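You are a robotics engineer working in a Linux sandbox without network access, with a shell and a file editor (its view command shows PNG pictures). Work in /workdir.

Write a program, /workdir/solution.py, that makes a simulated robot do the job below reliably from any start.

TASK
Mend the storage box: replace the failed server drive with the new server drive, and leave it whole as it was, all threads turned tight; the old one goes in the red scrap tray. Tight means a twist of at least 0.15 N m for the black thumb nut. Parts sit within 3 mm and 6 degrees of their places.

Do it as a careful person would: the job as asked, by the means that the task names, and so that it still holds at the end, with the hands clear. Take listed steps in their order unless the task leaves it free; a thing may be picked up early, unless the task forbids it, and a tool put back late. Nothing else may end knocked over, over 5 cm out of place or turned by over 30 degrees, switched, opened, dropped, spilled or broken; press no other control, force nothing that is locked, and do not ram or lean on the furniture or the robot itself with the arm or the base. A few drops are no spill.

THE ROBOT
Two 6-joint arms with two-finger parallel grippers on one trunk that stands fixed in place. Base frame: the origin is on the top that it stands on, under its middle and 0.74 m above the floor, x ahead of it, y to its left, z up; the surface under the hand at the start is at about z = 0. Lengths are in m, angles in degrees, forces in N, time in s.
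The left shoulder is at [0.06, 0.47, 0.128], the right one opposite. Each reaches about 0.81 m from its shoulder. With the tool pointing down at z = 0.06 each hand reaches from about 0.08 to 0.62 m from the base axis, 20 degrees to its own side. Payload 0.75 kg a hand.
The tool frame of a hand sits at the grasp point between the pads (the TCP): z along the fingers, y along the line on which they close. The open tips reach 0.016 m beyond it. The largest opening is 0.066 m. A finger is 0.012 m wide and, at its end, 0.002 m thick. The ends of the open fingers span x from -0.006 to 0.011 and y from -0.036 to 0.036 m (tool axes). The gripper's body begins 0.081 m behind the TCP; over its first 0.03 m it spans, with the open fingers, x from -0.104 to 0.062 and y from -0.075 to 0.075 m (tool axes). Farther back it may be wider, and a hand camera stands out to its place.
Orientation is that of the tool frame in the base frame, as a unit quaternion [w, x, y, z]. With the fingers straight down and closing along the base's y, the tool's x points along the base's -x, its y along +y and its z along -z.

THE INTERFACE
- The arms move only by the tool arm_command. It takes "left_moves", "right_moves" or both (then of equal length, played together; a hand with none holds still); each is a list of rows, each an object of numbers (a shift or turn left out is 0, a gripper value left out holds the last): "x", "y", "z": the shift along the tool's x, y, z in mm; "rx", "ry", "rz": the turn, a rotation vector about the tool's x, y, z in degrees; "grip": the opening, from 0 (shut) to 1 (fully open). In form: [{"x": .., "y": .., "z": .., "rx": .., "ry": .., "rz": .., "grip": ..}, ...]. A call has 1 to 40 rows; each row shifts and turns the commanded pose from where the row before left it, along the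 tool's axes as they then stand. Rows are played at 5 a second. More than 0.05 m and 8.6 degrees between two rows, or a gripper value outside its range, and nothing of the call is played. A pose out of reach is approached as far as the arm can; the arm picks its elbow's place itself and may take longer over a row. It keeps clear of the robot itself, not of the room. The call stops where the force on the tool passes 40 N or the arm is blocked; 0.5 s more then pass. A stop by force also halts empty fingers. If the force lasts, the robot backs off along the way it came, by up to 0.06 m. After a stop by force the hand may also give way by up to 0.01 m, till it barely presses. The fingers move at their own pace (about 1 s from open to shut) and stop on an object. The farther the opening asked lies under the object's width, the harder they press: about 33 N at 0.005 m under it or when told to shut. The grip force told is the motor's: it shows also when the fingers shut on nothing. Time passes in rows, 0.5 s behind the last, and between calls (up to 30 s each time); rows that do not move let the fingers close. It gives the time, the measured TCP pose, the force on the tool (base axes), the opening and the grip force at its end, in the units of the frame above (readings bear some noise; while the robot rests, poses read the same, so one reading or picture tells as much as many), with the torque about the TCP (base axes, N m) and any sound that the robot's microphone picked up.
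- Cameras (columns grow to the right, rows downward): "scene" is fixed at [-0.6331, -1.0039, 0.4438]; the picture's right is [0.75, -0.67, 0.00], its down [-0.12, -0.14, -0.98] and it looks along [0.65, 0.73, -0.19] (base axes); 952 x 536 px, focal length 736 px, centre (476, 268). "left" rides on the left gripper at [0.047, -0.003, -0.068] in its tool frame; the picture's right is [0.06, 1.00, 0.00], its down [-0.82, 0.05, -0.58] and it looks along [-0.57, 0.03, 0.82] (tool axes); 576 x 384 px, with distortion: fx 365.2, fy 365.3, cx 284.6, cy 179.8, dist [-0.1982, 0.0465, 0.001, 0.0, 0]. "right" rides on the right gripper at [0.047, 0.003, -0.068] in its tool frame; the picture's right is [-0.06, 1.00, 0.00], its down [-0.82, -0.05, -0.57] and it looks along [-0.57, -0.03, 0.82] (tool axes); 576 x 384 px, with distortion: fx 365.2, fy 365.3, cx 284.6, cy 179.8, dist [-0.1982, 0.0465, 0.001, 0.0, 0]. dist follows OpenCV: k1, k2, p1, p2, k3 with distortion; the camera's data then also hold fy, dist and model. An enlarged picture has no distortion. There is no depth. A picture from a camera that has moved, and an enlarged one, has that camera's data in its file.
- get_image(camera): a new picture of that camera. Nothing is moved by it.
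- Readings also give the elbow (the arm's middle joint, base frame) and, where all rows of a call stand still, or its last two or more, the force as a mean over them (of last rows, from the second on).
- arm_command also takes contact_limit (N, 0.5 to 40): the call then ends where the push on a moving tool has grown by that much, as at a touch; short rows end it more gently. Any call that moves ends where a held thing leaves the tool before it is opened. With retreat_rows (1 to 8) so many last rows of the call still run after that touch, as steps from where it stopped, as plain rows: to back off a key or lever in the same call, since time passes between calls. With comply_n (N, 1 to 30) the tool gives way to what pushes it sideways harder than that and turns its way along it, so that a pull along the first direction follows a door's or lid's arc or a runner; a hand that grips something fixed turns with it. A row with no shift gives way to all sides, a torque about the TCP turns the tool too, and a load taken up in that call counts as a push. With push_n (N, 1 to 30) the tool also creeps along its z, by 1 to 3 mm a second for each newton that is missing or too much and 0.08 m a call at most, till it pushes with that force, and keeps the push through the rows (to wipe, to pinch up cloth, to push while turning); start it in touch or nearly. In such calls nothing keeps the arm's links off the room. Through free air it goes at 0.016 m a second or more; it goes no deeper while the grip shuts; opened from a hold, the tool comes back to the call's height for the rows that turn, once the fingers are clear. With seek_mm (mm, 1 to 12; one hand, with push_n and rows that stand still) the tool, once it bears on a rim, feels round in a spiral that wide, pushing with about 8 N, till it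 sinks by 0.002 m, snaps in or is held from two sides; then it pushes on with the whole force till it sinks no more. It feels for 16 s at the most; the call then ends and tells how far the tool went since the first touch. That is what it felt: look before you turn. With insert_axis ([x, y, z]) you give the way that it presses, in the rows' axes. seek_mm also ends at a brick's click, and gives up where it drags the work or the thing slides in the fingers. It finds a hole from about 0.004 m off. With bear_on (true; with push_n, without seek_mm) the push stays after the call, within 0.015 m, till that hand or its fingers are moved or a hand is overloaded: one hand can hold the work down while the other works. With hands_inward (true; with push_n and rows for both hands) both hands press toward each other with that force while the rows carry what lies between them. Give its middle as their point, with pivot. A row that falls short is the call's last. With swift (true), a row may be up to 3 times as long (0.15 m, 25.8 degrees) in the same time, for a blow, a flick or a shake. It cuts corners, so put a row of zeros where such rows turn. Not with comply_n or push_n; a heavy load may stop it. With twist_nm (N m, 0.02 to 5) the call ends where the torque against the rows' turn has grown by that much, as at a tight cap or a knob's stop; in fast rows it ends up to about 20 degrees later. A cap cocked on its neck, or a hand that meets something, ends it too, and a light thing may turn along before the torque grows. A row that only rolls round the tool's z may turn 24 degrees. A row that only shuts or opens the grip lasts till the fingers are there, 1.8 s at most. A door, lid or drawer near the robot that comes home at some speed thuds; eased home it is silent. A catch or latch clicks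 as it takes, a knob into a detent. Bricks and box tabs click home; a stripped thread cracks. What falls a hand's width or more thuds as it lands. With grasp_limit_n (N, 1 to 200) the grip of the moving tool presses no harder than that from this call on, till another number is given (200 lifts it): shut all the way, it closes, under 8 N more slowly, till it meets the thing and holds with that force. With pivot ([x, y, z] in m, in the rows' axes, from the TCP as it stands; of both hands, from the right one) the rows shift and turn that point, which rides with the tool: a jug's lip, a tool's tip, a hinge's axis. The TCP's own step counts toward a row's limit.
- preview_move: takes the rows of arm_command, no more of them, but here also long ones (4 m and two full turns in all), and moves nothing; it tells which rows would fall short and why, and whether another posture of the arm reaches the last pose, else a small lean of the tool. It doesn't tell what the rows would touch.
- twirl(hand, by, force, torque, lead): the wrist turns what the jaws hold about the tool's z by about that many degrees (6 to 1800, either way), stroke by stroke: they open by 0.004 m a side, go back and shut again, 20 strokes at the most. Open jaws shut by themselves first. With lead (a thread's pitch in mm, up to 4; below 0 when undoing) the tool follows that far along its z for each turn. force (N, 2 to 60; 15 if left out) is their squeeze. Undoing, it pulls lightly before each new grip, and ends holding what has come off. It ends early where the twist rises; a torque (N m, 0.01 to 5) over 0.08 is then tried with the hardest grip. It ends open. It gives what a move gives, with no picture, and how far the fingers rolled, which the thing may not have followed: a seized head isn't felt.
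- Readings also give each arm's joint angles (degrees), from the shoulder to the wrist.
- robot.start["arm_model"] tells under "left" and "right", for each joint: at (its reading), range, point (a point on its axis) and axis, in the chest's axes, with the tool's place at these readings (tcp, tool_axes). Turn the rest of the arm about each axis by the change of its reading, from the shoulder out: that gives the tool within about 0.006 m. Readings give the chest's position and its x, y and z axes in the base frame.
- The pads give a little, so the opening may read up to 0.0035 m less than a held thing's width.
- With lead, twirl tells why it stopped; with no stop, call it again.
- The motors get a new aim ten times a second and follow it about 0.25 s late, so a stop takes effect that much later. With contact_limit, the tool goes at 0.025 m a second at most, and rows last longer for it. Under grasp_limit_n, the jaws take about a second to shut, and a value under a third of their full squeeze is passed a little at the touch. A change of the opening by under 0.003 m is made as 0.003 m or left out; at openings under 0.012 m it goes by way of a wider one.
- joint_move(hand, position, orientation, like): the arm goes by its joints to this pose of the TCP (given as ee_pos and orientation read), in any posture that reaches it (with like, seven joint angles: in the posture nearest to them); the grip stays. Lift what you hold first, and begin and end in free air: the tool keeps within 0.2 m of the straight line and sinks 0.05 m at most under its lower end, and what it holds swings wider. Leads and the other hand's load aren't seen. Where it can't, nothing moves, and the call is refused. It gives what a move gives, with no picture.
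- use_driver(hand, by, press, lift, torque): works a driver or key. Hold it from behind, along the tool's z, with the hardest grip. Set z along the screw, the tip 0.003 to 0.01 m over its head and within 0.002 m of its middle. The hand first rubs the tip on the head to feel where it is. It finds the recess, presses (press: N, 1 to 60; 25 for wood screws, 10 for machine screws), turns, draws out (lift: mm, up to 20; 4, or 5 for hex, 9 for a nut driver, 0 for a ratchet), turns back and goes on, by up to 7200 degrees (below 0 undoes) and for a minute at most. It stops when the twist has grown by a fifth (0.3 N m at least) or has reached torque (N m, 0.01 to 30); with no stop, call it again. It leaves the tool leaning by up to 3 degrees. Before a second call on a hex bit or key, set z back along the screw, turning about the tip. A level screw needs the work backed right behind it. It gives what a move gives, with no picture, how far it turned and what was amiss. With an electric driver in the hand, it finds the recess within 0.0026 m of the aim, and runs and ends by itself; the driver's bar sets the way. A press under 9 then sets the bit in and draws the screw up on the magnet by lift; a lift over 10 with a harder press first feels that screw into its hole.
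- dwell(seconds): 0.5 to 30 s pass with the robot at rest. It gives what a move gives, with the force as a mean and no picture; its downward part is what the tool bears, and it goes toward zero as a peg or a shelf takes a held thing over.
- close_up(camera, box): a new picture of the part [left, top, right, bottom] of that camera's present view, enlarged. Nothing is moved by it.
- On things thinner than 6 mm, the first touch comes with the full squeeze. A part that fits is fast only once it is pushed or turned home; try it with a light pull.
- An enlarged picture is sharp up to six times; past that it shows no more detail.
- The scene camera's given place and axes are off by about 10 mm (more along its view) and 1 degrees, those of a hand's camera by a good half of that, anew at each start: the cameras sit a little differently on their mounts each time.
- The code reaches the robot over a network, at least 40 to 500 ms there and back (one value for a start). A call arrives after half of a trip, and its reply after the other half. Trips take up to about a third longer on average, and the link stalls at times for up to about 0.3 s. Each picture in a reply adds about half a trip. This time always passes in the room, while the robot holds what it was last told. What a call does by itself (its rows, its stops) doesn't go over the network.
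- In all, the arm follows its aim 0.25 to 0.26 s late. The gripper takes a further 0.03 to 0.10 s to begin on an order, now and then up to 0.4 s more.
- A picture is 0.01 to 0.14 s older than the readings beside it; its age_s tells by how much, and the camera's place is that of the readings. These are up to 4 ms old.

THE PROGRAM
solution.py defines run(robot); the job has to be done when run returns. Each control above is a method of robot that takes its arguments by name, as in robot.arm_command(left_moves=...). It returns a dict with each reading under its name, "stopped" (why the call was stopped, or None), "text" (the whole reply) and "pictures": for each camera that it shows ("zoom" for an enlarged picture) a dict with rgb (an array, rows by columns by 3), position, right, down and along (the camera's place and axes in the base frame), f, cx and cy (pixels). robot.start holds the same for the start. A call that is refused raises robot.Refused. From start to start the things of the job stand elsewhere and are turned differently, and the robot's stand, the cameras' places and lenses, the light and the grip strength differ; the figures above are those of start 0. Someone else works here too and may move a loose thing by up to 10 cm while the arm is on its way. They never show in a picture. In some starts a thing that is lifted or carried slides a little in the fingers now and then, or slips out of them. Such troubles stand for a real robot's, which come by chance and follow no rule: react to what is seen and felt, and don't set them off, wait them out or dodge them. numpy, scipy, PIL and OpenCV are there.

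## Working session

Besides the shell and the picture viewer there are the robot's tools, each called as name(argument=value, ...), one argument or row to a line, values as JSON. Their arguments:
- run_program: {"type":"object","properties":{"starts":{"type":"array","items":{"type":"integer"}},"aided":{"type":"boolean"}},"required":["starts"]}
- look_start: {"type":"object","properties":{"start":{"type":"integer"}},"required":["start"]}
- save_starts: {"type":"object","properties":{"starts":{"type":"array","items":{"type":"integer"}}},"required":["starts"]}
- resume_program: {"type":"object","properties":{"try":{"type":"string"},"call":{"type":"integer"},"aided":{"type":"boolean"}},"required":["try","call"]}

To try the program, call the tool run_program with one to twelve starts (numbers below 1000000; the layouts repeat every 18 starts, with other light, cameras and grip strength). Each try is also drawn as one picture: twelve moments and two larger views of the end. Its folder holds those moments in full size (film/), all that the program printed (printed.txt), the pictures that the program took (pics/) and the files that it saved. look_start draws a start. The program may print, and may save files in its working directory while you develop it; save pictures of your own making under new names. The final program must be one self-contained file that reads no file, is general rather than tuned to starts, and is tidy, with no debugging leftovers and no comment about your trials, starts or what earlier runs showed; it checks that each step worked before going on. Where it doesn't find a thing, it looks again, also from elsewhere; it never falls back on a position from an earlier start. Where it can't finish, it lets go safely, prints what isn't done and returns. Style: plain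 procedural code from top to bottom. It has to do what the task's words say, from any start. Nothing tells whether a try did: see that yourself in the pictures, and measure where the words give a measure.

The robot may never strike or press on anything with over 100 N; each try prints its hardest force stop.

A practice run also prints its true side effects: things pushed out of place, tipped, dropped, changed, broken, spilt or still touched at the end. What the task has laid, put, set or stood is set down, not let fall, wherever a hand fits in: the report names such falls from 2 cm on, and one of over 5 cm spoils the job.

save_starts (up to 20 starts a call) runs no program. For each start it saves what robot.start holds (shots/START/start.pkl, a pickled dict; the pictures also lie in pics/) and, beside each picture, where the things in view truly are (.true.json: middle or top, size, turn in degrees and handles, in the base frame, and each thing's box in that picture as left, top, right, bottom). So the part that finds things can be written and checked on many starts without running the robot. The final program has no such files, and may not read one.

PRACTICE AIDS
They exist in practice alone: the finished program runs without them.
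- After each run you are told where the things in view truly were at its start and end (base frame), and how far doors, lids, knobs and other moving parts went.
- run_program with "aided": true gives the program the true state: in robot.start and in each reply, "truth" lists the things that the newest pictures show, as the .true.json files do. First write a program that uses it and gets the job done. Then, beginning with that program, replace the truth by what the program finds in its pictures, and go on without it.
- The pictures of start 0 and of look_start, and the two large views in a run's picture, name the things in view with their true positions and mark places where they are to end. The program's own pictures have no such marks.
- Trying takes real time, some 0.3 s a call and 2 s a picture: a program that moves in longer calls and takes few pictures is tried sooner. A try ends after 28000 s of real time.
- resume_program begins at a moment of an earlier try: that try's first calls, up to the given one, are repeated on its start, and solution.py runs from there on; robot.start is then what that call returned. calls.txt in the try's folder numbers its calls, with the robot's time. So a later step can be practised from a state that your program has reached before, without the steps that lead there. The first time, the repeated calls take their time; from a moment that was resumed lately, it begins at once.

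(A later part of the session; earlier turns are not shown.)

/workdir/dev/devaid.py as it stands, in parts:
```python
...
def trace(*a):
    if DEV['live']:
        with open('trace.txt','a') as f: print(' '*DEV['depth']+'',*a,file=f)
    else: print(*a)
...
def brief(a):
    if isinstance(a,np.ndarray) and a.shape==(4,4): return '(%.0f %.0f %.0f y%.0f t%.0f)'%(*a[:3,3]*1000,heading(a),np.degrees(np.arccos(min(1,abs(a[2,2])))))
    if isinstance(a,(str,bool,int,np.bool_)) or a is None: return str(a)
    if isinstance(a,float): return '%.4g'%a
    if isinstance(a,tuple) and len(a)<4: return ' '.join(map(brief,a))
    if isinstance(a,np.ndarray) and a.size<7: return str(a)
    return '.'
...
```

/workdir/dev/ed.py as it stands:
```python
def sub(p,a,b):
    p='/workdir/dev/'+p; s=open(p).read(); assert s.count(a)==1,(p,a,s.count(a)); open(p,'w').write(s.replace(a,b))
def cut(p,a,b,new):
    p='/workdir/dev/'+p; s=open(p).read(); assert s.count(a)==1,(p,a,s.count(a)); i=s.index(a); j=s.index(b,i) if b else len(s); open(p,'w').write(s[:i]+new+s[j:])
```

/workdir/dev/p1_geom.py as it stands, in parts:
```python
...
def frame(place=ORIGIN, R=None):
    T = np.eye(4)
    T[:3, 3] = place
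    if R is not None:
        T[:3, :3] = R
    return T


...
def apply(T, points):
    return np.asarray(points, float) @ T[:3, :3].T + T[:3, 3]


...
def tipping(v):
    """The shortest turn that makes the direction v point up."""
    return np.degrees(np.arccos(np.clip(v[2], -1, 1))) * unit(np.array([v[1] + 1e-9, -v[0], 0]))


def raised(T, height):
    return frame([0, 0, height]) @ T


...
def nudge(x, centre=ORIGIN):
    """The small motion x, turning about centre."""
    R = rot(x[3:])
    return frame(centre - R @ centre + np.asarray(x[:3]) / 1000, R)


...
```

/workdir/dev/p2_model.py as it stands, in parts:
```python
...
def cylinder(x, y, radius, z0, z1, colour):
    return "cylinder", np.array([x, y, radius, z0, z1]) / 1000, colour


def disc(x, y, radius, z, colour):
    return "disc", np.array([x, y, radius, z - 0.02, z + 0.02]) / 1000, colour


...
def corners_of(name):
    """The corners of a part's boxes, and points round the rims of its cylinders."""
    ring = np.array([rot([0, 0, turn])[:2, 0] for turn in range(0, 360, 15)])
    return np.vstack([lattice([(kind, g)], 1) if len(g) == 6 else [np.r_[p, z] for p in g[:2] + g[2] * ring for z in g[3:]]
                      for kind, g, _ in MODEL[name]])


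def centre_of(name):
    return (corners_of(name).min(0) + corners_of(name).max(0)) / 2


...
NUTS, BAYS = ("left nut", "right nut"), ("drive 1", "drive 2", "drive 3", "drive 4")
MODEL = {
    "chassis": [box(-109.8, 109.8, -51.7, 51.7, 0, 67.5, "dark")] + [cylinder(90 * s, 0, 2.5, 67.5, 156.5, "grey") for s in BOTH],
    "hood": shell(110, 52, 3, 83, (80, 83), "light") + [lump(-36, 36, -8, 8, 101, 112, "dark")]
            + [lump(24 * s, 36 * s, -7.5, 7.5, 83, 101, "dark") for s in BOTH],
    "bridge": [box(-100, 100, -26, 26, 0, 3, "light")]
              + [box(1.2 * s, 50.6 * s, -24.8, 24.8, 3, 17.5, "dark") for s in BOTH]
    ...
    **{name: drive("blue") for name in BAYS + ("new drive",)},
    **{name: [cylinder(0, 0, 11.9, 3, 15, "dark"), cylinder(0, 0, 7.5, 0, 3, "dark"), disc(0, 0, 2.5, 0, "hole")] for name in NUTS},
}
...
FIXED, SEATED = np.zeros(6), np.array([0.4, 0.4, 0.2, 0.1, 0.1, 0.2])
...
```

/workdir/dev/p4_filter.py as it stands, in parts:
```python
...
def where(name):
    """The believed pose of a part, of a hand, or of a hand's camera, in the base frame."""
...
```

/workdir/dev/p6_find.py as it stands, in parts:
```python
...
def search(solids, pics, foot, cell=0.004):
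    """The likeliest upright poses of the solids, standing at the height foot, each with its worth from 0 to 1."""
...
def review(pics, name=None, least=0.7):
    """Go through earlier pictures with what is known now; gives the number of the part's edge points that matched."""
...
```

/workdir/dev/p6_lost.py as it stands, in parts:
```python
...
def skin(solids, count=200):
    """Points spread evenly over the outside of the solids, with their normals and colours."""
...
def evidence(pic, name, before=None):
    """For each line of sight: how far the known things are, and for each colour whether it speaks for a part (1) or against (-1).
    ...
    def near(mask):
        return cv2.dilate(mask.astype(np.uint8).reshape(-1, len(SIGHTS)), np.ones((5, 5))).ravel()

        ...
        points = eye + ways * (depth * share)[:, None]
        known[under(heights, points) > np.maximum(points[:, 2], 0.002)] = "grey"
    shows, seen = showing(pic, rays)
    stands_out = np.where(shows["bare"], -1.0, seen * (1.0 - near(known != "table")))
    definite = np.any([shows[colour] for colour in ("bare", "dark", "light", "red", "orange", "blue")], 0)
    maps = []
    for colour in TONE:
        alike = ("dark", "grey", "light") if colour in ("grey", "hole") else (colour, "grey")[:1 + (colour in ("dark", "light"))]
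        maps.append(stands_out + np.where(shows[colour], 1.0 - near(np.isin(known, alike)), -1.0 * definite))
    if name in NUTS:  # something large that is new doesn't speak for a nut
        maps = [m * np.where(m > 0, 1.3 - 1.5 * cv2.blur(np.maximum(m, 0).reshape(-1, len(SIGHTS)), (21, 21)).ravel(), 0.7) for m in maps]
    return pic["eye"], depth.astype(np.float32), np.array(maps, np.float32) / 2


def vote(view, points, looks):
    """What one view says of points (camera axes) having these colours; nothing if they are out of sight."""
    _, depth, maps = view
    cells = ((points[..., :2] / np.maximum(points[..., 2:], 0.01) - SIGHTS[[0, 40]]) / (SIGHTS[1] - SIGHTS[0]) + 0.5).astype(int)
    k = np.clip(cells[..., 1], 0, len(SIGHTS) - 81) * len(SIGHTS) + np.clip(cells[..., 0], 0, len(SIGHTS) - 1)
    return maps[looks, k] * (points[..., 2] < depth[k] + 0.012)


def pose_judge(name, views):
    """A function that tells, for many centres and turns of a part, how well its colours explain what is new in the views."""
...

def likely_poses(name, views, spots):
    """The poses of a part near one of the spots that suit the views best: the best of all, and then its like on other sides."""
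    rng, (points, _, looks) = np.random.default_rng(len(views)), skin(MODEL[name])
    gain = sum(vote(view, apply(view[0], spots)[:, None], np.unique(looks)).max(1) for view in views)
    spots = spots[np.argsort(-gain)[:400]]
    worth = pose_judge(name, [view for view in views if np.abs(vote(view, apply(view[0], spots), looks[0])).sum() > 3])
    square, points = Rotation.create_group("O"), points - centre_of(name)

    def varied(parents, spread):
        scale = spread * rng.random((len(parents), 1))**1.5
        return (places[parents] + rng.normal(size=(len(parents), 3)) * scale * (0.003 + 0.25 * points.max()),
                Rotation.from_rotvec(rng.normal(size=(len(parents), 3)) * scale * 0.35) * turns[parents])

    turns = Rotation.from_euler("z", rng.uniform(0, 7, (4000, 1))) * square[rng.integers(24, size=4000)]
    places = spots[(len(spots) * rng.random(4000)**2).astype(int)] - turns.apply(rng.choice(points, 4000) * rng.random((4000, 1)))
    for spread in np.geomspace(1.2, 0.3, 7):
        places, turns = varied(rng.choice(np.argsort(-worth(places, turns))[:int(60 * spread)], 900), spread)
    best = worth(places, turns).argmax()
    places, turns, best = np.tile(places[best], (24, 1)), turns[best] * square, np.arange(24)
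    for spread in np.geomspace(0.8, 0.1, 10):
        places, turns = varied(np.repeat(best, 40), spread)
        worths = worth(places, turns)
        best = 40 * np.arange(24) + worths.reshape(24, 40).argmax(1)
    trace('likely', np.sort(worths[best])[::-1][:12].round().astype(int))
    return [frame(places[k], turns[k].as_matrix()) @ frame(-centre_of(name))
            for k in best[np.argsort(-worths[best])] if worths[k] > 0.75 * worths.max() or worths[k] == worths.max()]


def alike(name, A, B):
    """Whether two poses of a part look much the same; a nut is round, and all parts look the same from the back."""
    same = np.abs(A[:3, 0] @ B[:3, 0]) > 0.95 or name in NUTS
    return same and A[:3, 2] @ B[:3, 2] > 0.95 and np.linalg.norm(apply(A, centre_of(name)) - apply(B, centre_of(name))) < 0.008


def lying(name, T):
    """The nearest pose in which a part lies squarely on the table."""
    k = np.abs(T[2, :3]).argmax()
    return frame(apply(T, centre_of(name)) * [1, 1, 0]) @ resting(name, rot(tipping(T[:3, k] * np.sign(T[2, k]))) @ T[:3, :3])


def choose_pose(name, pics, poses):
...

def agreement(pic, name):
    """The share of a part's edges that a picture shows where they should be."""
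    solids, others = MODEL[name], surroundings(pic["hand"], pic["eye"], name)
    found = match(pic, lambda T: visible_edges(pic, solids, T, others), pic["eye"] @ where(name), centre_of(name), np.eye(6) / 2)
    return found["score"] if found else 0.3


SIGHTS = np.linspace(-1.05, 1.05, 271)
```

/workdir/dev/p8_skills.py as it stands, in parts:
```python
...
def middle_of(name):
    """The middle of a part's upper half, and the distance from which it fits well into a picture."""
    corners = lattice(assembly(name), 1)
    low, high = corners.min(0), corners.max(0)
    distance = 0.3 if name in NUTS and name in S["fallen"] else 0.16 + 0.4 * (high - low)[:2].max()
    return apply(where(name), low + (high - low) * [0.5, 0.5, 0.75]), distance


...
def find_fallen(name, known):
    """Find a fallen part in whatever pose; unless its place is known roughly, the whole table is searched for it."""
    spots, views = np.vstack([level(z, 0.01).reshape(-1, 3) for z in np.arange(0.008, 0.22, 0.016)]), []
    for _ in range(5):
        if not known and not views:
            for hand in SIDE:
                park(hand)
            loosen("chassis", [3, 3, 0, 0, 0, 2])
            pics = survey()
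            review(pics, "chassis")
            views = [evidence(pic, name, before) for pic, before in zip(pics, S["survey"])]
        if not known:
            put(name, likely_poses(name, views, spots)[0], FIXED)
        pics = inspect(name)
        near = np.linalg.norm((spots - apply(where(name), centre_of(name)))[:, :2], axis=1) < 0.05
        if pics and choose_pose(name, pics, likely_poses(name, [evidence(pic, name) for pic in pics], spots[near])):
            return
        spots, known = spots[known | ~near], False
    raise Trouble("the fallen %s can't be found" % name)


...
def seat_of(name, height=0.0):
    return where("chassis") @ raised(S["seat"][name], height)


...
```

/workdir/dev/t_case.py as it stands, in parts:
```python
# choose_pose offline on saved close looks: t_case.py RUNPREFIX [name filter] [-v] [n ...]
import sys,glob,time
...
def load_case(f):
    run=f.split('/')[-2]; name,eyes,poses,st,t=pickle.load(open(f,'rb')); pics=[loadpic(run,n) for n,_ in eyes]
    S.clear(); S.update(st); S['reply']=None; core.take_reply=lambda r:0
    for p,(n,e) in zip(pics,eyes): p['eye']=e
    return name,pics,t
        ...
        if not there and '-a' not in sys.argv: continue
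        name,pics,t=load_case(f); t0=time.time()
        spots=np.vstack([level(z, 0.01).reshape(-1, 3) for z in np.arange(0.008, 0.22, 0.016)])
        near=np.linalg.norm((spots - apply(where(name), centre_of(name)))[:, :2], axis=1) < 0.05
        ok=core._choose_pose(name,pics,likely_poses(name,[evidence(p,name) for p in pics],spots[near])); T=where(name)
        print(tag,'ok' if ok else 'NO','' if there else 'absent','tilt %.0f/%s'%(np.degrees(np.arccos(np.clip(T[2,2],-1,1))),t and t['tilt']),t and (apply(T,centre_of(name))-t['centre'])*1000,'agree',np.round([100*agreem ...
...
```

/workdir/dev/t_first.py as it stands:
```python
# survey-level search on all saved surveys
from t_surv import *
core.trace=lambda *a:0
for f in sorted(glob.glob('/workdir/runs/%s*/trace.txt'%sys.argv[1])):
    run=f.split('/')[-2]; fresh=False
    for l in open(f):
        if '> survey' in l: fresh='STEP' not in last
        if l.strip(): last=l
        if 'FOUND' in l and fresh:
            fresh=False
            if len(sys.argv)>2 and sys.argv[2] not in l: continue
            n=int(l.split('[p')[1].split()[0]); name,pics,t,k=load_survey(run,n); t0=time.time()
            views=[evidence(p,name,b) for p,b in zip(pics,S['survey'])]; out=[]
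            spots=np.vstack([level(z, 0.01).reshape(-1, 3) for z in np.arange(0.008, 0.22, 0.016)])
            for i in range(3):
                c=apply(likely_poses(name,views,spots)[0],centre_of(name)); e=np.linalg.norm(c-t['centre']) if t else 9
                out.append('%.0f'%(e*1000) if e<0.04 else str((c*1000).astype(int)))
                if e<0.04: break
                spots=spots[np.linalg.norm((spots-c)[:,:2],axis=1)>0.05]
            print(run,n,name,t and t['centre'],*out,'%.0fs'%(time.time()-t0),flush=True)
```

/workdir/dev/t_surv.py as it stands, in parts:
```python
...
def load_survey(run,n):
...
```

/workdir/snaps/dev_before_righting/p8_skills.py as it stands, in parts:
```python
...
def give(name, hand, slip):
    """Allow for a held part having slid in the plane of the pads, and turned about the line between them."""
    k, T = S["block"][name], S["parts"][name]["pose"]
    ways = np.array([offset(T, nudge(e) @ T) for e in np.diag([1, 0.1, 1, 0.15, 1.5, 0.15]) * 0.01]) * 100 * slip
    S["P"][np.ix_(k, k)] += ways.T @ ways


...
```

View /workdir/pics/a.png

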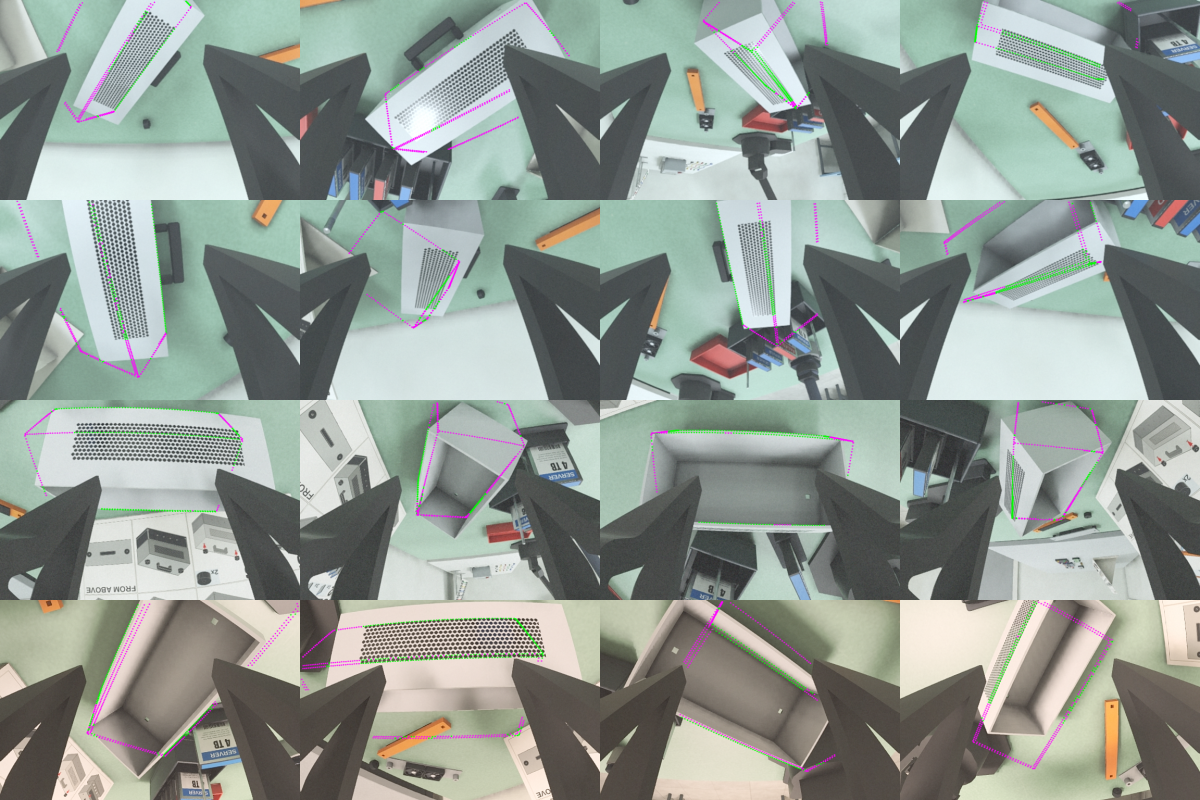

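```bash
cd /workdir/dev; export OMP_NUM_THREADS=1 OPENBLAS_NUM_THREADS=1; cat > /tmp/e6.py <<'EOF'
from ed import *
cut('p6_lost.py','def likely_poses(','def agreement','''def likely_poses(name, views, spots):
    """The poses of a part near one of the spots that suit the views best: on each of its sides, and at any slant (last)."""
    rng, (points, _, looks) = np.random.default_rng(len(views)), skin(MODEL[name])
    gain = sum(vote(view, apply(view[0], spots)[:, None], np.unique(looks)).max(1) for view in views)
    spots = spots[np.argsort(-gain)[:400]]
    worth = pose_judge(name, [view for view in views if np.abs(vote(view, apply(view[0], spots), looks[0])).sum() > 3])
    points, found = points - centre_of(name), []
    for up in UPS + [None]:
        slant = Rotation.random(1500, rng) if up is None else Rotation.from_rotvec(np.radians(tipping(up)))
        turns = Rotation.from_euler("z", rng.uniform(0, 7, (1500, 1))) * slant
        places = spots[(len(spots) * rng.random(1500)**2).astype(int)] - turns.apply(rng.choice(points, 1500) * rng.random((1500, 1)))
        for spread in np.geomspace(1.2, 0.1, 18 if up is None else 9):
            parents = rng.choice(np.argsort(-worth(places, turns))[:int(3 + 25 * spread)], 300)
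            step = rng.normal(size=(300, 6)) * spread * rng.random((300, 1))**1.5
            places = places[parents] + step[:, :3] * (0.003 + 0.25 * points.max())
            turns = Rotation.from_rotvec(step[:, 3:] * [0.4 * (up is None), 0.4 * (up is None), 0.4]) * turns[parents]
        worths = worth(places, turns)
        k = worths.argmax()
        found.append((worths[k], frame(places[k], turns[k].as_matrix()) @ frame(-centre_of(name)), up is None))
    found.sort(key=lambda entry: -entry[0])
    trace('likely', [(round(w), round(T[2, 2], 1), free) for w, T, free in found])
    return [(T, free) for value, T, free in found if value >= found[0][0] - 0.25 * abs(found[0][0])]


def alike(name, A, B):
    """Whether two poses of a part look much the same; a nut is round, and all parts look the same from the back."""
    same = np.abs(A[:3, 0] @ B[:3, 0]) > 0.98 or name in NUTS
    return same and A[:3, 2] @ B[:3, 2] > 0.98 and np.linalg.norm(apply(A, centre_of(name)) - apply(B, centre_of(name))) < 0.008


def choose_pose(name, pics, poses):
    """Enter a fallen part at that of the poses, or of their reverses, at which its edges match best; tells whether they match well."""
    guesses = []
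    for T, free in poses:
        height, centre = apply(T, corners_of(name))[:, 2].min(), apply(T, centre_of(name))
        grounded = height < 0.008 and not free
        for turn in (ORIGIN, 180 * T[:3, 0] if free else [0, 0, 180]):
            pose = raised(nudge(np.r_[ORIGIN, turn], centre) @ T, -height * grounded)
            if not any(alike(name, pose, other) and trust == 1 for other, _, trust in guesses):
                guesses.append((pose, [4, 4, 0.5 if grounded else 4] + [6 if free else 0.7] * 2 + [6], 1 if grounded else 0.9))
    if np.linalg.norm(gap(poses[0][0], seat_of(name))[:2]) < 100:
        guesses.append((seat_of(name), [2, 2, 1, 0.5, 0.5, 1], 1))
    start, best = (S["x"], S["P"]), (-np.inf,)
    for T, spread, trust in guesses:
        S["x"], S["P"] = start[0].copy(), start[1].copy()
        put(name, T, FIXED)
        give(name, spread, apply(T, centre_of(name)))
        review(pics * 2, name, 0.55)
        worth = trust * np.mean([agreement(pic, name) for pic in pics])
        trace('guess', brief(T), '%.2f' % T[2, 2], '->', brief(where(name)), '%.2f' % where(name)[2, 2], 'worth %.3f' % worth)
        if worth > best[0]:
            best = (worth, S["x"], S["P"], S["parts"][name])
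    S["x"], S["P"], S["parts"][name] = best[1:]
    review(pics)
    return best[0] > 0.62


''')
sub('p6_lost.py','''SIGHTS = np.linspace(-1.05, 1.05, 271)
''','''SIGHTS = np.linspace(-1.05, 1.05, 271)
UPS = [rot([turn, 0, 0])[2] for turn in (0, 90, 146, 180)] + [np.array([1.0, 0, 0])]  # at 146 degrees the hood lies on its handle
''')
sub('p6_lost.py','''        maps.append(stands_out + np.where(shows[colour], 1.0 - near(np.isin(known, alike)), -1.0 * definite))
''','''        shaded = shows["dark"] & (colour == "light")
        maps.append(stands_out + np.where(shows[colour], 1.0 - near(np.isin(known, alike)), -1.0 * (definite & ~shaded)))
''')
sub('p8_skills.py','likely_poses(name, views, spots)[0], FIXED','likely_poses(name, views, spots)[0][0], FIXED')
sub('p8_skills.py','''    distance = 0.3 if name in NUTS and name in S["fallen"] else 0.16 + 0.4 * (high - low)[:2].max()
''','''    distance = 0.16 + 0.4 * (high - low)[:2].max() + 0.12 * (name in S["fallen"])
''')
sub('p8_skills.py','''[evidence(pic, name) for pic in pics], spots[near])''','''[evidence(pic, name) for pic in pics] + views[:24 * (name not in NUTS)], spots[near])''')
sub('t_first.py','likely_poses(name,views,spots)[0]','likely_poses(name,views,spots)[0][0]')
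sub('t_case.py','''        name,pics,t=load_case(f); t0=time.time()
''','''        wide=[]
        if 'nut' not in tag and tag[4:10] not in ('82:589','83:457','85:417','85:380'):
            import t_surv; name,sp,_,_=t_surv.load_survey(f.split('/')[-2],int(f[-7:-4])); wide=[evidence(p,name,b) for p,b in zip(sp,S['survey'])]
        name,pics,t=load_case(f); t0=time.time()
''')
sub('t_case.py','[evidence(p,name) for p in pics],spots','[evidence(p,name) for p in pics]+wide,spots')
sub('p2_model.py','''cylinder(0, 0, 7.5, 0, 3, "dark"), disc(0, 0, 2.5, 0, "hole")] for name in NUTS''','''cylinder(0, 0, 7.5, 0, 3, "dark")] for name in NUTS''')
EOF
PYTHONPATH=/workdir/dev python3 /tmp/e6.py; python3 t_case.py 052 "nut" -v | cut -c1-130 > /tmp/a.txt &  python3 t_case.py 052 "hood" -v -p | cut -c1-130; wait; grep -v guess /tmp/a.txt
```

```text
    likely [(354, np.float64(-0.6), True), (335, np.float64(-0.8), False), (330, np.float64(0.0), False), (289, np.float64(-1.0), 
    guess (333 -150 87 y145 t54) -0.59 -> (329 -151 88 y143 t47) -0.68 worth 0.352
    guess (385 -77 21 y145 t54) 0.59 -> (388 -97 7 y141 t42) 0.74 worth 0.283
    guess (342 -142 106 y140 t34) -0.83 -> (339 -146 100 y151 t34) -0.83 worth 0.272
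    guess (382 -94 106 y-40 t34) -0.83 -> (377 -89 101 y-35 t34) -0.83 worth 0.308
    guess (343 -140 52 y144 t90) 0.00 -> (341 -140 52 y145 t90) 0.00 worth 0.969
    guess (408 -49 52 y-36 t90) 0.00 -> (404 -50 53 y-35 t89) -0.01 worth 0.526
    guess (385 -100 112 y145 t0) -1.00 -> (385 -100 112 y145 t0) -1.00 worth 0.140
052_82:554 hood ok  tilt 90/90 [ 1.3242  0.7765 -0.0401] agree [ 99 100  96  93] 15s
    likely [(279, np.float64(-0.8), True), (277, np.float64(0.0), False), (275, np.float64(-0.8), False), (240, np.float64(-1.0), 
    guess (403 -106 104 y145 t32) -0.85 -> (403 -106 104 y145 t32) -0.85 worth 0.197
    guess (374 -157 9 y145 t32) 0.85 -> (374 -157 9 y145 t32) 0.85 worth 0.263
    guess (332 -158 52 y143 t90) 0.00 -> (334 -160 52 y144 t90) -0.00 worth 0.982
    guess (400 -69 52 y-37 t90) 0.00 -> (400 -69 52 y-37 t90) 0.00 worth 0.407
    guess (408 -106 98 y-35 t34) -0.83 -> (408 -106 98 y-35 t34) -0.83 worth 0.250
    guess (372 -157 98 y145 t34) -0.83 -> (372 -157 98 y145 t34) -0.83 worth 0.192
    guess (387 -131 112 y142 t0) -1.00 -> (387 -131 112 y142 t0) -1.00 worth 0.223
052_82:585 hood ok  tilt 90/90 [ 1.371   0.7559 -0.1116] agree [100 100 100  92] 19s
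    likely [(128, np.float64(0.0), False), (127, np.float64(-0.8), False), (121, np.float64(-0.9), True), (115, np.float64(-1.0), 
    guess (337 -171 52 y147 t90) 0.00 -> (334 -160 52 y145 t90) 0.00 worth 0.956
    guess (398 -78 52 y-33 t90) 0.00 -> (383 -91 52 y-35 t90) -0.01 worth 0.941
    guess (346 -181 98 y143 t34) -0.83 -> (346 -181 98 y143 t34) -0.83 worth 0.286
    guess (384 -131 98 y-37 t34) -0.83 -> (384 -131 98 y-37 t34) -0.83 worth 0.174
    guess (412 -119 99 y-38 t29) -0.88 -> (412 -119 99 y-38 t29) -0.88 worth 0.214
    guess (381 -162 1 y-38 t29) 0.88 -> (381 -162 1 y-38 t29) 0.88 worth 0.193
    guess (358 -146 153 y145 t0) -1.00 -> (358 -146 153 y145 t0) -1.00 worth 0.217
    guess (358 -146 153 y-35 t0) -1.00 -> (358 -146 153 y-35 t0) -1.00 worth 0.219
052_82:589 hood ok  tilt 90/90 [ 1.7411  0.5543 -0.0824] agree [100  95  97  89] 22s
    likely [(384, np.float64(-0.9), True), (383, np.float64(-0.8), False), (366, np.float64(-1.0), False), (303, np.float64(1.0), 
    guess (292 -324 110 y-115 t21) -0.94 -> (292 -324 110 y-115 t21) -0.94 worth 0.245
    guess (328 -342 5 y-115 t21) 0.94 -> (328 -342 5 y-115 t21) 0.94 worth 0.269
    guess (284 -321 98 y64 t34) -0.83 -> (284 -321 98 y64 t34) -0.83 worth 0.335
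    guess (341 -348 98 y-116 t34) -0.83 -> (326 -341 98 y-116 t34) -0.83 worth 0.972
    guess (312 -334 112 y-116 t0) -1.00 -> (312 -334 112 y-116 t0) -1.00 worth 0.325
    guess (313 -333 0 y64 t0) 1.00 -> (313 -333 0 y64 t0) 1.00 worth 0.467
    guess (257 -289 52 y44 t90) 0.00 -> (257 -289 52 y44 t90) 0.00 worth 0.173
    guess (335 -370 52 y-136 t90) 0.00 -> (333 -376 53 y-143 t89) -0.01 worth 0.231
052_83:453 hood ok  tilt 146/146 [-4.0191  0.2521  0.9816] agree [ 97 100  99  93] 24s
    likely [(145, np.float64(-1.0), True), (143, np.float64(-1.0), False), (132, np.float64(-0.8), False), (126, np.float64(1.0), 
    guess (307 -333 116 y60 t4) -1.00 -> (307 -333 116 y60 t4) -1.00 worth 0.197
    guess (309 -341 4 y60 t4) 1.00 -> (309 -341 4 y60 t4) 1.00 worth 0.261
    guess (311 -331 112 y-119 t0) -1.00 -> (311 -331 112 y-119 t0) -1.00 worth 0.208
    guess (283 -320 98 y64 t34) -0.83 -> (283 -320 98 y64 t34) -0.83 worth 0.330
    guess (340 -348 98 y-116 t34) -0.83 -> (327 -342 98 y-116 t34) -0.83 worth 0.974
    guess (302 -350 0 y64 t0) 1.00 -> (301 -356 -0 y64 t0) 1.00 worth 0.412
    guess (257 -279 52 y45 t90) 0.00 -> (257 -279 52 y45 t90) 0.00 worth 0.129
    guess (336 -357 52 y-135 t90) 0.00 -> (336 -357 52 y-135 t90) 0.00 worth 0.166
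052_83:457 hood ok  tilt 146/146 [-3.3808 -0.0613  0.8382] agree [ 97 100  99  94] 21s
    likely [(370, np.float64(-1.0), True), (358, np.float64(-1.0), False), (352, np.float64(-0.8), False), (296, np.float64(1.0), 
    guess (262 -322 112 y-130 t15) -0.97 -> (273 -322 95 y-130 t9) -0.99 worth 0.272
    guess (284 -340 3 y-130 t15) 0.97 -> (283 -329 11 y-132 t9) 0.99 worth 0.311
    guess (271 -333 112 y48 t0) -1.00 -> (270 -334 112 y50 t0) -1.00 worth 0.361
    guess (251 -311 98 y49 t34) -0.83 -> (257 -307 98 y50 t34) -0.83 worth 0.382
    guess (299 -352 98 y-131 t34) -0.83 -> (289 -343 98 y-130 t34) -0.83 worth 0.984
    guess (274 -335 0 y-131 t0) 1.00 -> (283 -329 0 y-130 t3) 1.00 worth 0.528
    guess (232 -276 52 y36 t90) 0.00 -> (232 -276 52 y36 t90) 0.00 worth 0.162
    guess (297 -367 52 y-144 t90) 0.00 -> (297 -367 52 y-144 t90) 0.00 worth 0.296
052_85:413 hood ok  tilt 146/146 [-2.3858 -2.9151  0.6281] agree [ 99  98 100  96] 21s
    likely [(138, np.float64(-1.0), True), (135, np.float64(-1.0), False), (126, np.float64(-0.8), False), (116, np.float64(1.0), 
    guess (273 -335 112 y45 t8) -0.99 -> (280 -338 99 y50 t15) -0.97 worth 0.505
    guess (269 -320 1 y45 t8) 0.99 -> (261 -318 3 y50 t22) 0.93 worth 0.462
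    guess (267 -323 112 y-131 t0) -1.00 -> (267 -323 112 y-131 t0) -1.00 worth 0.253
    guess (238 -280 98 y24 t34) -0.83 -> (238 -280 98 y24 t34) -0.83 worth 0.120
    guess (263 -337 98 y-156 t34) -0.83 -> (282 -343 97 y-131 t35) -0.82 worth 0.916
    guess (279 -313 0 y41 t0) 1.00 -> (291 -306 -0 y50 t2) 1.00 worth 0.310
    guess (232 -271 52 y23 t90) 0.00 -> (221 -299 52 y50 t90) 0.00 worth 0.469
    guess (275 -374 52 y-157 t90) 0.00 -> (275 -374 52 y-157 t90) 0.00 worth 0.195
052_85:417 hood ok  tilt 145/146 [-9.4347 -2.412   0.4713] agree [98 88 93 92] 20s
    likely [(100, np.float64(0.5), True), (95, np.float64(-0.8), False), (94, np.float64(-1.0), False), (93, np.float64(1.0), Fals
052_82:086 right nut ok  tilt 0/0 [ 1.367   0.8362 -0.433 ] agree [98 96 95 82] 7s
    likely [(113, np.float64(-0.9), True), (111, np.float64(1.0), False), (110, np.float64(-0.8), False), (109, np.float64(-1.0), 
052_82:150 right nut ok  tilt 0/0 [ 1.0925  0.88   -0.5193] agree [92 96 94 96] 6s
    likely [(111, np.float64(0.0), False), (110, np.float64(0.0), False), (110, np.float64(-0.0), True), (86, np.float64(-0.8), Fa
052_82:213 left nut ok  tilt 90/90 [2.3492 0.3172 0.6909] agree [82 90 82 82] 5s
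    likely [(101, np.float64(0.0), False), (100, np.float64(0.0), False), (90, np.float64(-0.0), True), (77, np.float64(-0.8), Fal
052_82:245 left nut ok  tilt 90/90 [1.8865 0.1928 0.7713] agree [72 79 95 72] 7s
    likely [(101, np.float64(1.0), False), (100, np.float64(0.0), False), (100, np.float64(-0.6), True), (100, np.float64(-1.0), F
052_82:318 right nut ok  tilt 0/0 [ 1.1877  1.0507 -0.1813] agree [97 99 98 94] 11s
    likely [(121, np.float64(-1.0), False), (121, np.float64(1.0), False), (118, np.float64(1.0), True), (116, np.float64(-0.8), F
052_83:123 left nut ok  tilt 0/0 [-3.4143  0.3095 -0.1896] agree [94 93 96 99] 9s
    likely [(107, np.float64(0.0), False), (106, np.float64(0.0), False), (105, np.float64(0.2), True), (89, np.float64(-1.0), Fal
052_85:121 left nut ok  tilt 89/90 [ 3.1371 -4.0019  0.9488] agree [91 93 77 81] 9s
    likely [(104, np.float64(1.0), True), (103, np.float64(-1.0), False), (103, np.float64(1.0), False), (98, np.float64(0.0), Fal
052_85:134 left nut ok  tilt 0/0 [ 1.3268 -3.3575 -0.1973] agree [87 90 82 97] 9s
```

```bash
cd /workdir/dev; python3 - <<'EOF'
import re
cur=[]
for l in open('/tmp/a.txt'):
    if 'guess' in l:
        m=re.search(r'y(-?\d+) t\d+\) (-?[\d.]+) worth ([\d.]+)',l); cur.append((float(m[3]),m[2],m[1]))
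    elif l.startswith('052'): print(l[:40],sorted(cur)[::-1][:6]); cur=[]
EOF
grep -n "TROUBLE" ../runs/052_start8[235]/trace.txt | cut -c1-170; sed -n '/FOUND bar \[p295/,/TROUBLE/p' ../runs/052_start83/trace.txt | cut -c1-170;  sed -n '/FOUND hood \[p589/,/TROUBLE/p' ../runs/052_start82/trace.txt | cut -c1-170
```

```text
052_82:086 right nut ok  tilt 0/0 [ 1.36 [(0.926, '1.00', '-58'), (0.83, '-1.00', '90'), (0.418, '0.56', '-168'), (0.416, '-0.84', '-144'), (0.373, '-0.55', '-168'), (0.329, '-0.83', '27')]
052_82:150 right nut ok  tilt 0/0 [ 1.09 [(0.945, '1.00', '-85'), (0.836, '1.00', '51'), (0.83, '-1.00', '-146'), (0.741, '-1.00', '50'), (0.311, '-0.83', '-164'), (0.278, '-0.83', '16')]
052_82:213 left nut ok  tilt 90/90 [2.34 [(0.833, '-0.00', '-71'), (0.611, '0.01', '-79'), (0.288, '-0.83', '155'), (0.24, '-0.83', '-25'), (0.229, '-1.00', '-165')]
052_82:245 left nut ok  tilt 90/90 [1.88 [(0.798, '0.00', '114'), (0.729, '0.00', '3'), (0.634, '0.01', '-77'), (0.531, '0.02', '147'), (0.312, '-0.83', '-154'), (0.208, '-0.83', '23')]
052_82:318 right nut ok  tilt 0/0 [ 1.18 [(0.969, '1.00', '-95'), (0.825, '-1.00', '-158'), (0.301, '0.00', '70'), (0.282, '-0.83', '-33'), (0.282, '-0.63', '-136'), (0.274, '0.62', '-132')]
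052_83:123 left nut ok  tilt 0/0 [-3.414 [(0.958, '1.00', '-34'), (0.851, '1.00', '-116'), (0.807, '-1.00', '146'), (0.735, '-1.00', '-117'), (0.355, '-0.83', '-122'), (0.27, '0.00', '140')]
052_85:121 left nut ok  tilt 89/90 [ 3.1 [(0.845, '0.01', '169'), (0.765, '0.01', '-16'), (0.706, '-0.01', '-11'), (0.618, '-0.02', '-23'), (0.366, '1.00', '168'), (0.22, '-0.83', '79')]
052_85:134 left nut ok  tilt 0/0 [ 1.326 [(0.888, '1.00', '20'), (0.805, '1.00', '-77'), (0.764, '-1.00', '-75'), (0.704, '-1.00', '-74'), (0.324, '-0.83', '16'), (0.27, '0.00', '-157')]
../runs/052_start82/trace.txt:281: TROUBLE the right nut has slipped out of the fingers
../runs/052_start82/trace.txt:851: TROUBLE the fallen left nut is out of reach
../runs/052_start82/trace.txt:899: TROUBLE the fallen left nut is out of reach
../runs/052_start82/trace.txt:954: TROUBLE the right arm was stopped: stopped in row 14 (right hand): the force on the tool passed its limit at 48 N (the readings are fro
../runs/052_start82/trace.txt:1460: TROUBLE the fallen right nut can't be found
../runs/052_start82/trace.txt:1682: TROUBLE the fallen right nut can't be found
../runs/052_start82/trace.txt:2056: TROUBLE the fingers didn't close on the hood
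../runs/052_start82/trace.txt:2214: TROUBLE the fingers didn't close on the hood
../runs/052_start83/trace.txt:849: TROUBLE the fallen right nut can't be found
../runs/052_start83/trace.txt:1129: TROUBLE the fallen right nut can't be found
../runs/052_start83/trace.txt:1220: TROUBLE the bar isn't where it was
../runs/052_start83/trace.txt:1267: TROUBLE the bar isn't where it was
../runs/052_start83/trace.txt:1391: TROUBLE the fallen bridge can't be found
../runs/052_start83/trace.txt:1492: TROUBLE the fallen bridge can't be found
../runs/052_start85/trace.txt:829: TROUBLE the fallen right nut can't be found
../runs/052_start85/trace.txt:999: TROUBLE the fallen right nut can't be found
../runs/052_start85/trace.txt:1158: TROUBLE the bridge has slipped out of the fingers
   FOUND bar [p295 ok t180/180 e3] [0.256, -0.689, 0.007]
  = choose_pinch bar -> right (-7 0 -1 y0 t36) 0.023  #774
  > pick right bar (-7 0 -1 y0 t36) #774
   > reach_for right bar (-7 0 -1 y0 t36) #774
     = line right (227 -707 47 y36 t36) -> None [-0.3 -2.6  1.5] F[-0.6  0.  -0.1] w39.9 #776
    = travel right (227 -707 47 y36 t36) -> None [-0.3 -2.6  1.5] F[-0.6  0.  -0.1] w39.9 #776
    pic 299 r bar 1.00 n30 e1.00 [-0.3  0.2  0.  -0.  -0.   0. ] 
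    = line right (236 -701 33 y36 t36) -> None [ 1.9 -1.2  0.9] F[-0.2 -0.9 -0.4] w39.9 #778
    = settle right . -> 0.9837 [ 1.  -0.5  0.4  0.  -0.4  0.2] #780
 TROUBLE the bar isn't where it was
   FOUND hood [p589 ok t90/90 e2] [0.365, -0.115, 0.052]
  = choose_pinch hood -> left (-1 -4 116 y172 t30) 0.014  #1433
  > pick left hood (-1 -4 116 y172 t30) #1433
   > reach_for left hood (-1 -4 116 y172 t30) #1433
      [1434 arm_command] stops so far: 1, the hardest at 48 N
     = line right (217 -160 306 y-160 t26) -> None [-0.7 -1.4 -4.1] F[-0.8 -2.3 -2.4] w65.5 #1434
     [1435 arm_command] stops so far: 1, the hardest at 48 N
    = travel right (260 -460 320 y-177 t0) -> None [-0.9 -1.6 -2.4] F[-0.9  0.9 -0.1] w65.5 #1435
     [1436 arm_command] stops so far: 1, the hardest at 48 N
      [1437 arm_command] stops so far: 1, the hardest at 48 N
     = line left (410 -30 72 y161 t66) -> None [ 2.4 -0.6  2. ] F[-2.4  2.1  0.5] w43.9 #1437
    = travel left (410 -30 72 y161 t66) -> None [ 2.4 -0.6  2. ] F[-2.4  2.1  0.5] w43.9 #1437
    pic 593 l hood 0.68 n91 e0.57 [-1.2  0.7 -1.7 -0.   0.3  0.2] 
     [1439 arm_command] stops so far: 1, the hardest at 48 N
    = line left (405 -46 65 y161 t66) -> None [ 0.3 -1.7  3. ] F[-3.5  2.4  0.8] w43.9 #1439
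     [1440 arm_command] stops so far: 1, the hardest at 48 N
    = settle left . -> 0.8114 [ 0.2 -0.8 -0.3 -0.   0.1  0.5] #1440
    pic 594 l hood 0.72 n103 e0.65 [-0.3 -0.2 -0.3 -0.1  0.1  0. ] 
     [1442 arm_command] stops so far: 1, the hardest at 48 N
    = line left (400 -65 56 y161 t66) -> None [ 1.5 -1.6  0.3] F[-0.6  0.8  0.9] w43.9 #1442
     [1443 arm_command] stops so far: 1, the hardest at 48 N
     [1444 arm_command] stops so far: 1, the hardest at 48 N
     [1445 arm_command] stops so far: 1, the hardest at 48 N
     [1446 arm_command] stops so far: 1, the hardest at 48 N
     [1447 arm_command] stops so far: 1, the hardest at 48 N
    = settle left . -> 1.568 [-0.4 -1.6  0.2 -0.1  0.2 -0.4] #1447
    pic 595 l hood 0.77 n101 e0.64 [-0.2 -0.1  0.2 -0.1  0.   0. ] 
    [1449 arm_command] stops so far: 1, the hardest at 48 N
    [1450 arm_command] stops so far: 1, the hardest at 48 N
 TROUBLE the fingers didn't close on the hood
```

```bash
cd /workdir/dev; sed -n '/FOUND bridge \[p340/,/TROUBLE/p' ../runs/052_start85/trace.txt | cut -c1-170;  sed -n '/FOUND bridge \[p371/,/find_fallen/p' ../runs/052_start85/trace.txt | cut -c1-170; grep -B12 -m1 "STOPPED.*48 N" ../runs/052_start82/trace.txt | cut -c1-170; grep -B6 -m1 "STOPPED.*45 N" ../runs/052_start85/trace.txt | cut -c1-170
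```

```text
   FOUND bridge [p340 ok t180/180 e6] [0.462, -0.481, 0.009]
  = choose_pinch bridge -> right (-28 -0 3 y180 t36) 0.05  #897
  > pick right bridge (-28 -0 3 y180 t36) #897
   > reach_for right bridge (-28 -0 3 y180 t36) #897
     = line right (459 -482 48 y59 t36) -> None [-1.9 -0.3  0.4] F[-2.6  0.  -0.9] w65.9 #899
    = travel right (459 -482 48 y59 t36) -> None [-1.9 -0.3  0.4] F[-2.6  0.  -0.9] w65.9 #899
    pic 344 r bridge 0.99 n149 e0.99 [-0.   0.3  0.2 -0.  -0.   0.2] 
    = line right (465 -473 33 y59 t36) -> None [-1.2  1.  -0.3] F[-3.3  1.4  0.8] w65.9 #901
    = settle right . -> 0.4097 [ 0.3 -0.  -0.4 -0.3  0.  -0.1] #902
    pic 345 r bridge 1.00 n147 e1.00 [-0.1  0.2  0.1 -0.  -0.1 -0. ] 
    = line right (471 -462 15 y59 t36) -> None [ 0.3 -2.6 -0.9] F[-2.8  0.3  1.2] w65.9 #904
    = settle right . -> 0.6319 [ 0.5 -0.5 -0.6 -0.  -0.2 -0. ] #905
    pic 346 r bridge 0.99 n119 e0.98 [-0.1 -0.1 -0.1 -0.  -0.   0. ] 
   = close_on right bridge -> None F[-1.5  0.7  0.2] w51.0 #907
    [908 STOPPED] stopped in row 10 (right hand): the held thing left the tool; the commanded pose is now the measured one
    [908 arm_command] stopped in row 10 (right hand): the held thing left the tool; the commanded pose is now the measured one
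 TROUBLE the bridge has slipped out of the fingers
   FOUND bridge [p371 ok t180/180 e7] [0.459, -0.479, 0.009]
  = choose_pinch bridge -> right (7 -0 3 y180 t36) 0.05  #970
  > pick right bridge (7 -0 3 y180 t36) #970
   > reach_for right bridge (7 -0 3 y180 t36) #970
     = line right (437 -510 48 y57 t36) -> None [1.4 0.4 2.4] F[0.5 0.3 1.6] w65.7 #972
    = travel right (437 -510 48 y57 t36) -> None [1.4 0.4 2.4] F[0.5 0.3 1.6] w65.7 #972
    pic 375 r bridge 1.00 n144 e1.00 [-0.1  0.2 -0.1 -0.  -0.1  0.2] 
    = line right (443 -501 33 y57 t36) -> None [ 0.1 -0.8  0. ] F[ 1.5 -1.3 -0.2] w65.7 #974
    = settle right . -> 0.8114 [ 0.1 -0.8  0.  -0.1  0.1 -0.2] #974
    pic 376 r bridge 0.99 n144 e0.99 [-0.1  0.2  0.1 -0.  -0.1 -0. ] 
    = line right (450 -490 15 y57 t36) -> None [-0.9  1.  -0.1] F[-0.8  1.2 -0.3] w65.7 #976
    = settle right . -> 0.3766 [ 0.1  0.2  0.1 -0.1 -0.  -0.4] #977
    pic 377 r bridge 0.98 n123 e0.99 [-0.1 -0.  -0.2  0.  -0.  -0. ] 
   = close_on right bridge -> None F[-0.9  0.7  0.6] w51.0 #979
   = line right (450 -489 56 y57 t36) -> None [-3.6  1.5 -5.8] F[ 1.7  0.5 -2.7] w51.0 #980
    pic 378 r bridge 0.88 n75 e0.84 [-0.   0.  -0.  -0.  -0.1  0.1] 
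    pic 378 r bridge 0.88 n75 e0.83 [ 0.   0.  -0.  -0.  -0.1  0.1] 
   = check_hold bridge . -> None off seat [319.9 349.  -79.3 178.1 -10.   -0.2] #981
  = free_spot right bridge -> (503 -604 87 y-150 t60)  #981
  > set_down right bridge (503 -604 87 y-150 t60) #981
    = line right (446 -488 128 y56 t36) -> None [-0.3 -0.8 -1.8] F[ 2.4 -0.7 -2.2] w51.0 #982
   = travel right (502 -605 134 y-149 t84) -> None [1.8 1.8 1.1] F[ 0.8 -0.8 -1.9] w51.0 #983
    pic 379 r bridge 1.00 n85 e1.00 [ 0.   0.   0.1 -0.  -0.   0. ] 
    pic 379 r bridge 1.00 n85 e1.00 [ 0.   0.   0.1 -0.  -0.   0. ] 
   = check_hold bridge . -> None off seat [403.1 451.7  -4.  -17.1 -58.  -30.1] #984
   = line right (502 -605 102 y-149 t84) -> None [ 0.2  0.7 -0.5] F[ 2.5 -1.7 -1.9] w51.0 #985
   = settle right . -> 0.3435 [ 0.2  0.7 -0.5 -0.2  0.  -0. ] #985
   = line right (502 -605 92 y-149 t84) -> None [-0.4  0.3  1.3] F[-0.1 -0.3 -0.7] w51.0 #986
   > tip_down right bridge #986
    [987 STOPPED] stopped in row 22 (right hand): the force on the tool passed its limit at 45 N (the readings are from after the stop); the commanded pose is now the mea
    [987 arm_command] stops so far: 1, the hardest at 45 N | stopped in row 22 (right hand): the force on the tool passed its limit at 45 N (the readings are from after t
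   > let_go right bridge #987
    [988 arm_command] stops so far: 1, the hardest at 45 N
     [989 arm_command] stops so far: 1, the hardest at 45 N
    = line right (458 -637 118 y-149 t46) -> None [ 1.   2.2 -1.4] F[ 2.1 -1.1  0.1] w65.9 #989
  > find_fallen bridge True #989
   pic 267 l chassis 0.88 n358 e0.86 [-0.3 -0.2  1.  -0.1 -0.1 -0.1] 
   pic 272 r chassis 0.85 n208 e0.82 [ 0.2  0.1 -0.3  0.1 -0.1  0. ] 
   pic 273 r chassis 0.73 n322 e0.56 [-0.2 -0.4 -0.1  0.1  0.1 -0.2] 
   pic 274 r chassis 0.74 n45 e0.61 [-0.4 -0.7 -0.1  0.   0.1  0. ] 
   pic 277 r chassis 0.86 n86 e0.85 [ 1.1  0.3  0.2  0.  -0.1 -0. ] 
   pic 278 r chassis 0.71 n429 e0.70 [ 0.1 -0.1 -0.4  0.  -0.1  0.2] 
   pic 279 r chassis 0.69 n433 e0.67 [-0.3  0.3 -0.4 -0.  -0.1  0. ] REJECTED
   pic 280 r chassis 1.00 n24 e0.99 [ 0.6  0.   0.  -0.  -0.1  0. ] 
   likely [42 42 42 42 42 41 41 41 36 36 36 36]
    = line right (339 -180 183 y140 t25) -> None [2.2 2.5 2.5] F[1.2 0.8 0.7] w66.0 #758
   = travel right (339 -180 183 y140 t25) -> None [2.2 2.5 2.5] F[1.2 0.8 0.7] w66.0 #758
   = travel right (438 -303 253 y-140 t15) -> None [-0.2  3.8 -1.3] F[-5.  -2.3 -3.4] w66.0 #761
    [764 STOPPED] stopped in row 14 (right hand): the force on the tool passed its limit at 48 N (the readings are from after the stop); the commanded pose is now the mea
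    pic 379 r bridge 1.00 n85 e1.00 [ 0.   0.   0.1 -0.  -0.   0. ] 
   = check_hold bridge . -> None off seat [403.1 451.7  -4.  -17.1 -58.  -30.1] #984
   = line right (502 -605 102 y-149 t84) -> None [ 0.2  0.7 -0.5] F[ 2.5 -1.7 -1.9] w51.0 #985
   = settle right . -> 0.3435 [ 0.2  0.7 -0.5 -0.2  0.  -0. ] #985
   = line right (502 -605 92 y-149 t84) -> None [-0.4  0.3  1.3] F[-0.1 -0.3 -0.7] w51.0 #986
   > tip_down right bridge #986
    [987 STOPPED] stopped in row 22 (right hand): the force on the tool passed its limit at 45 N (the readings are from after the stop); the commanded pose is now the mea
```

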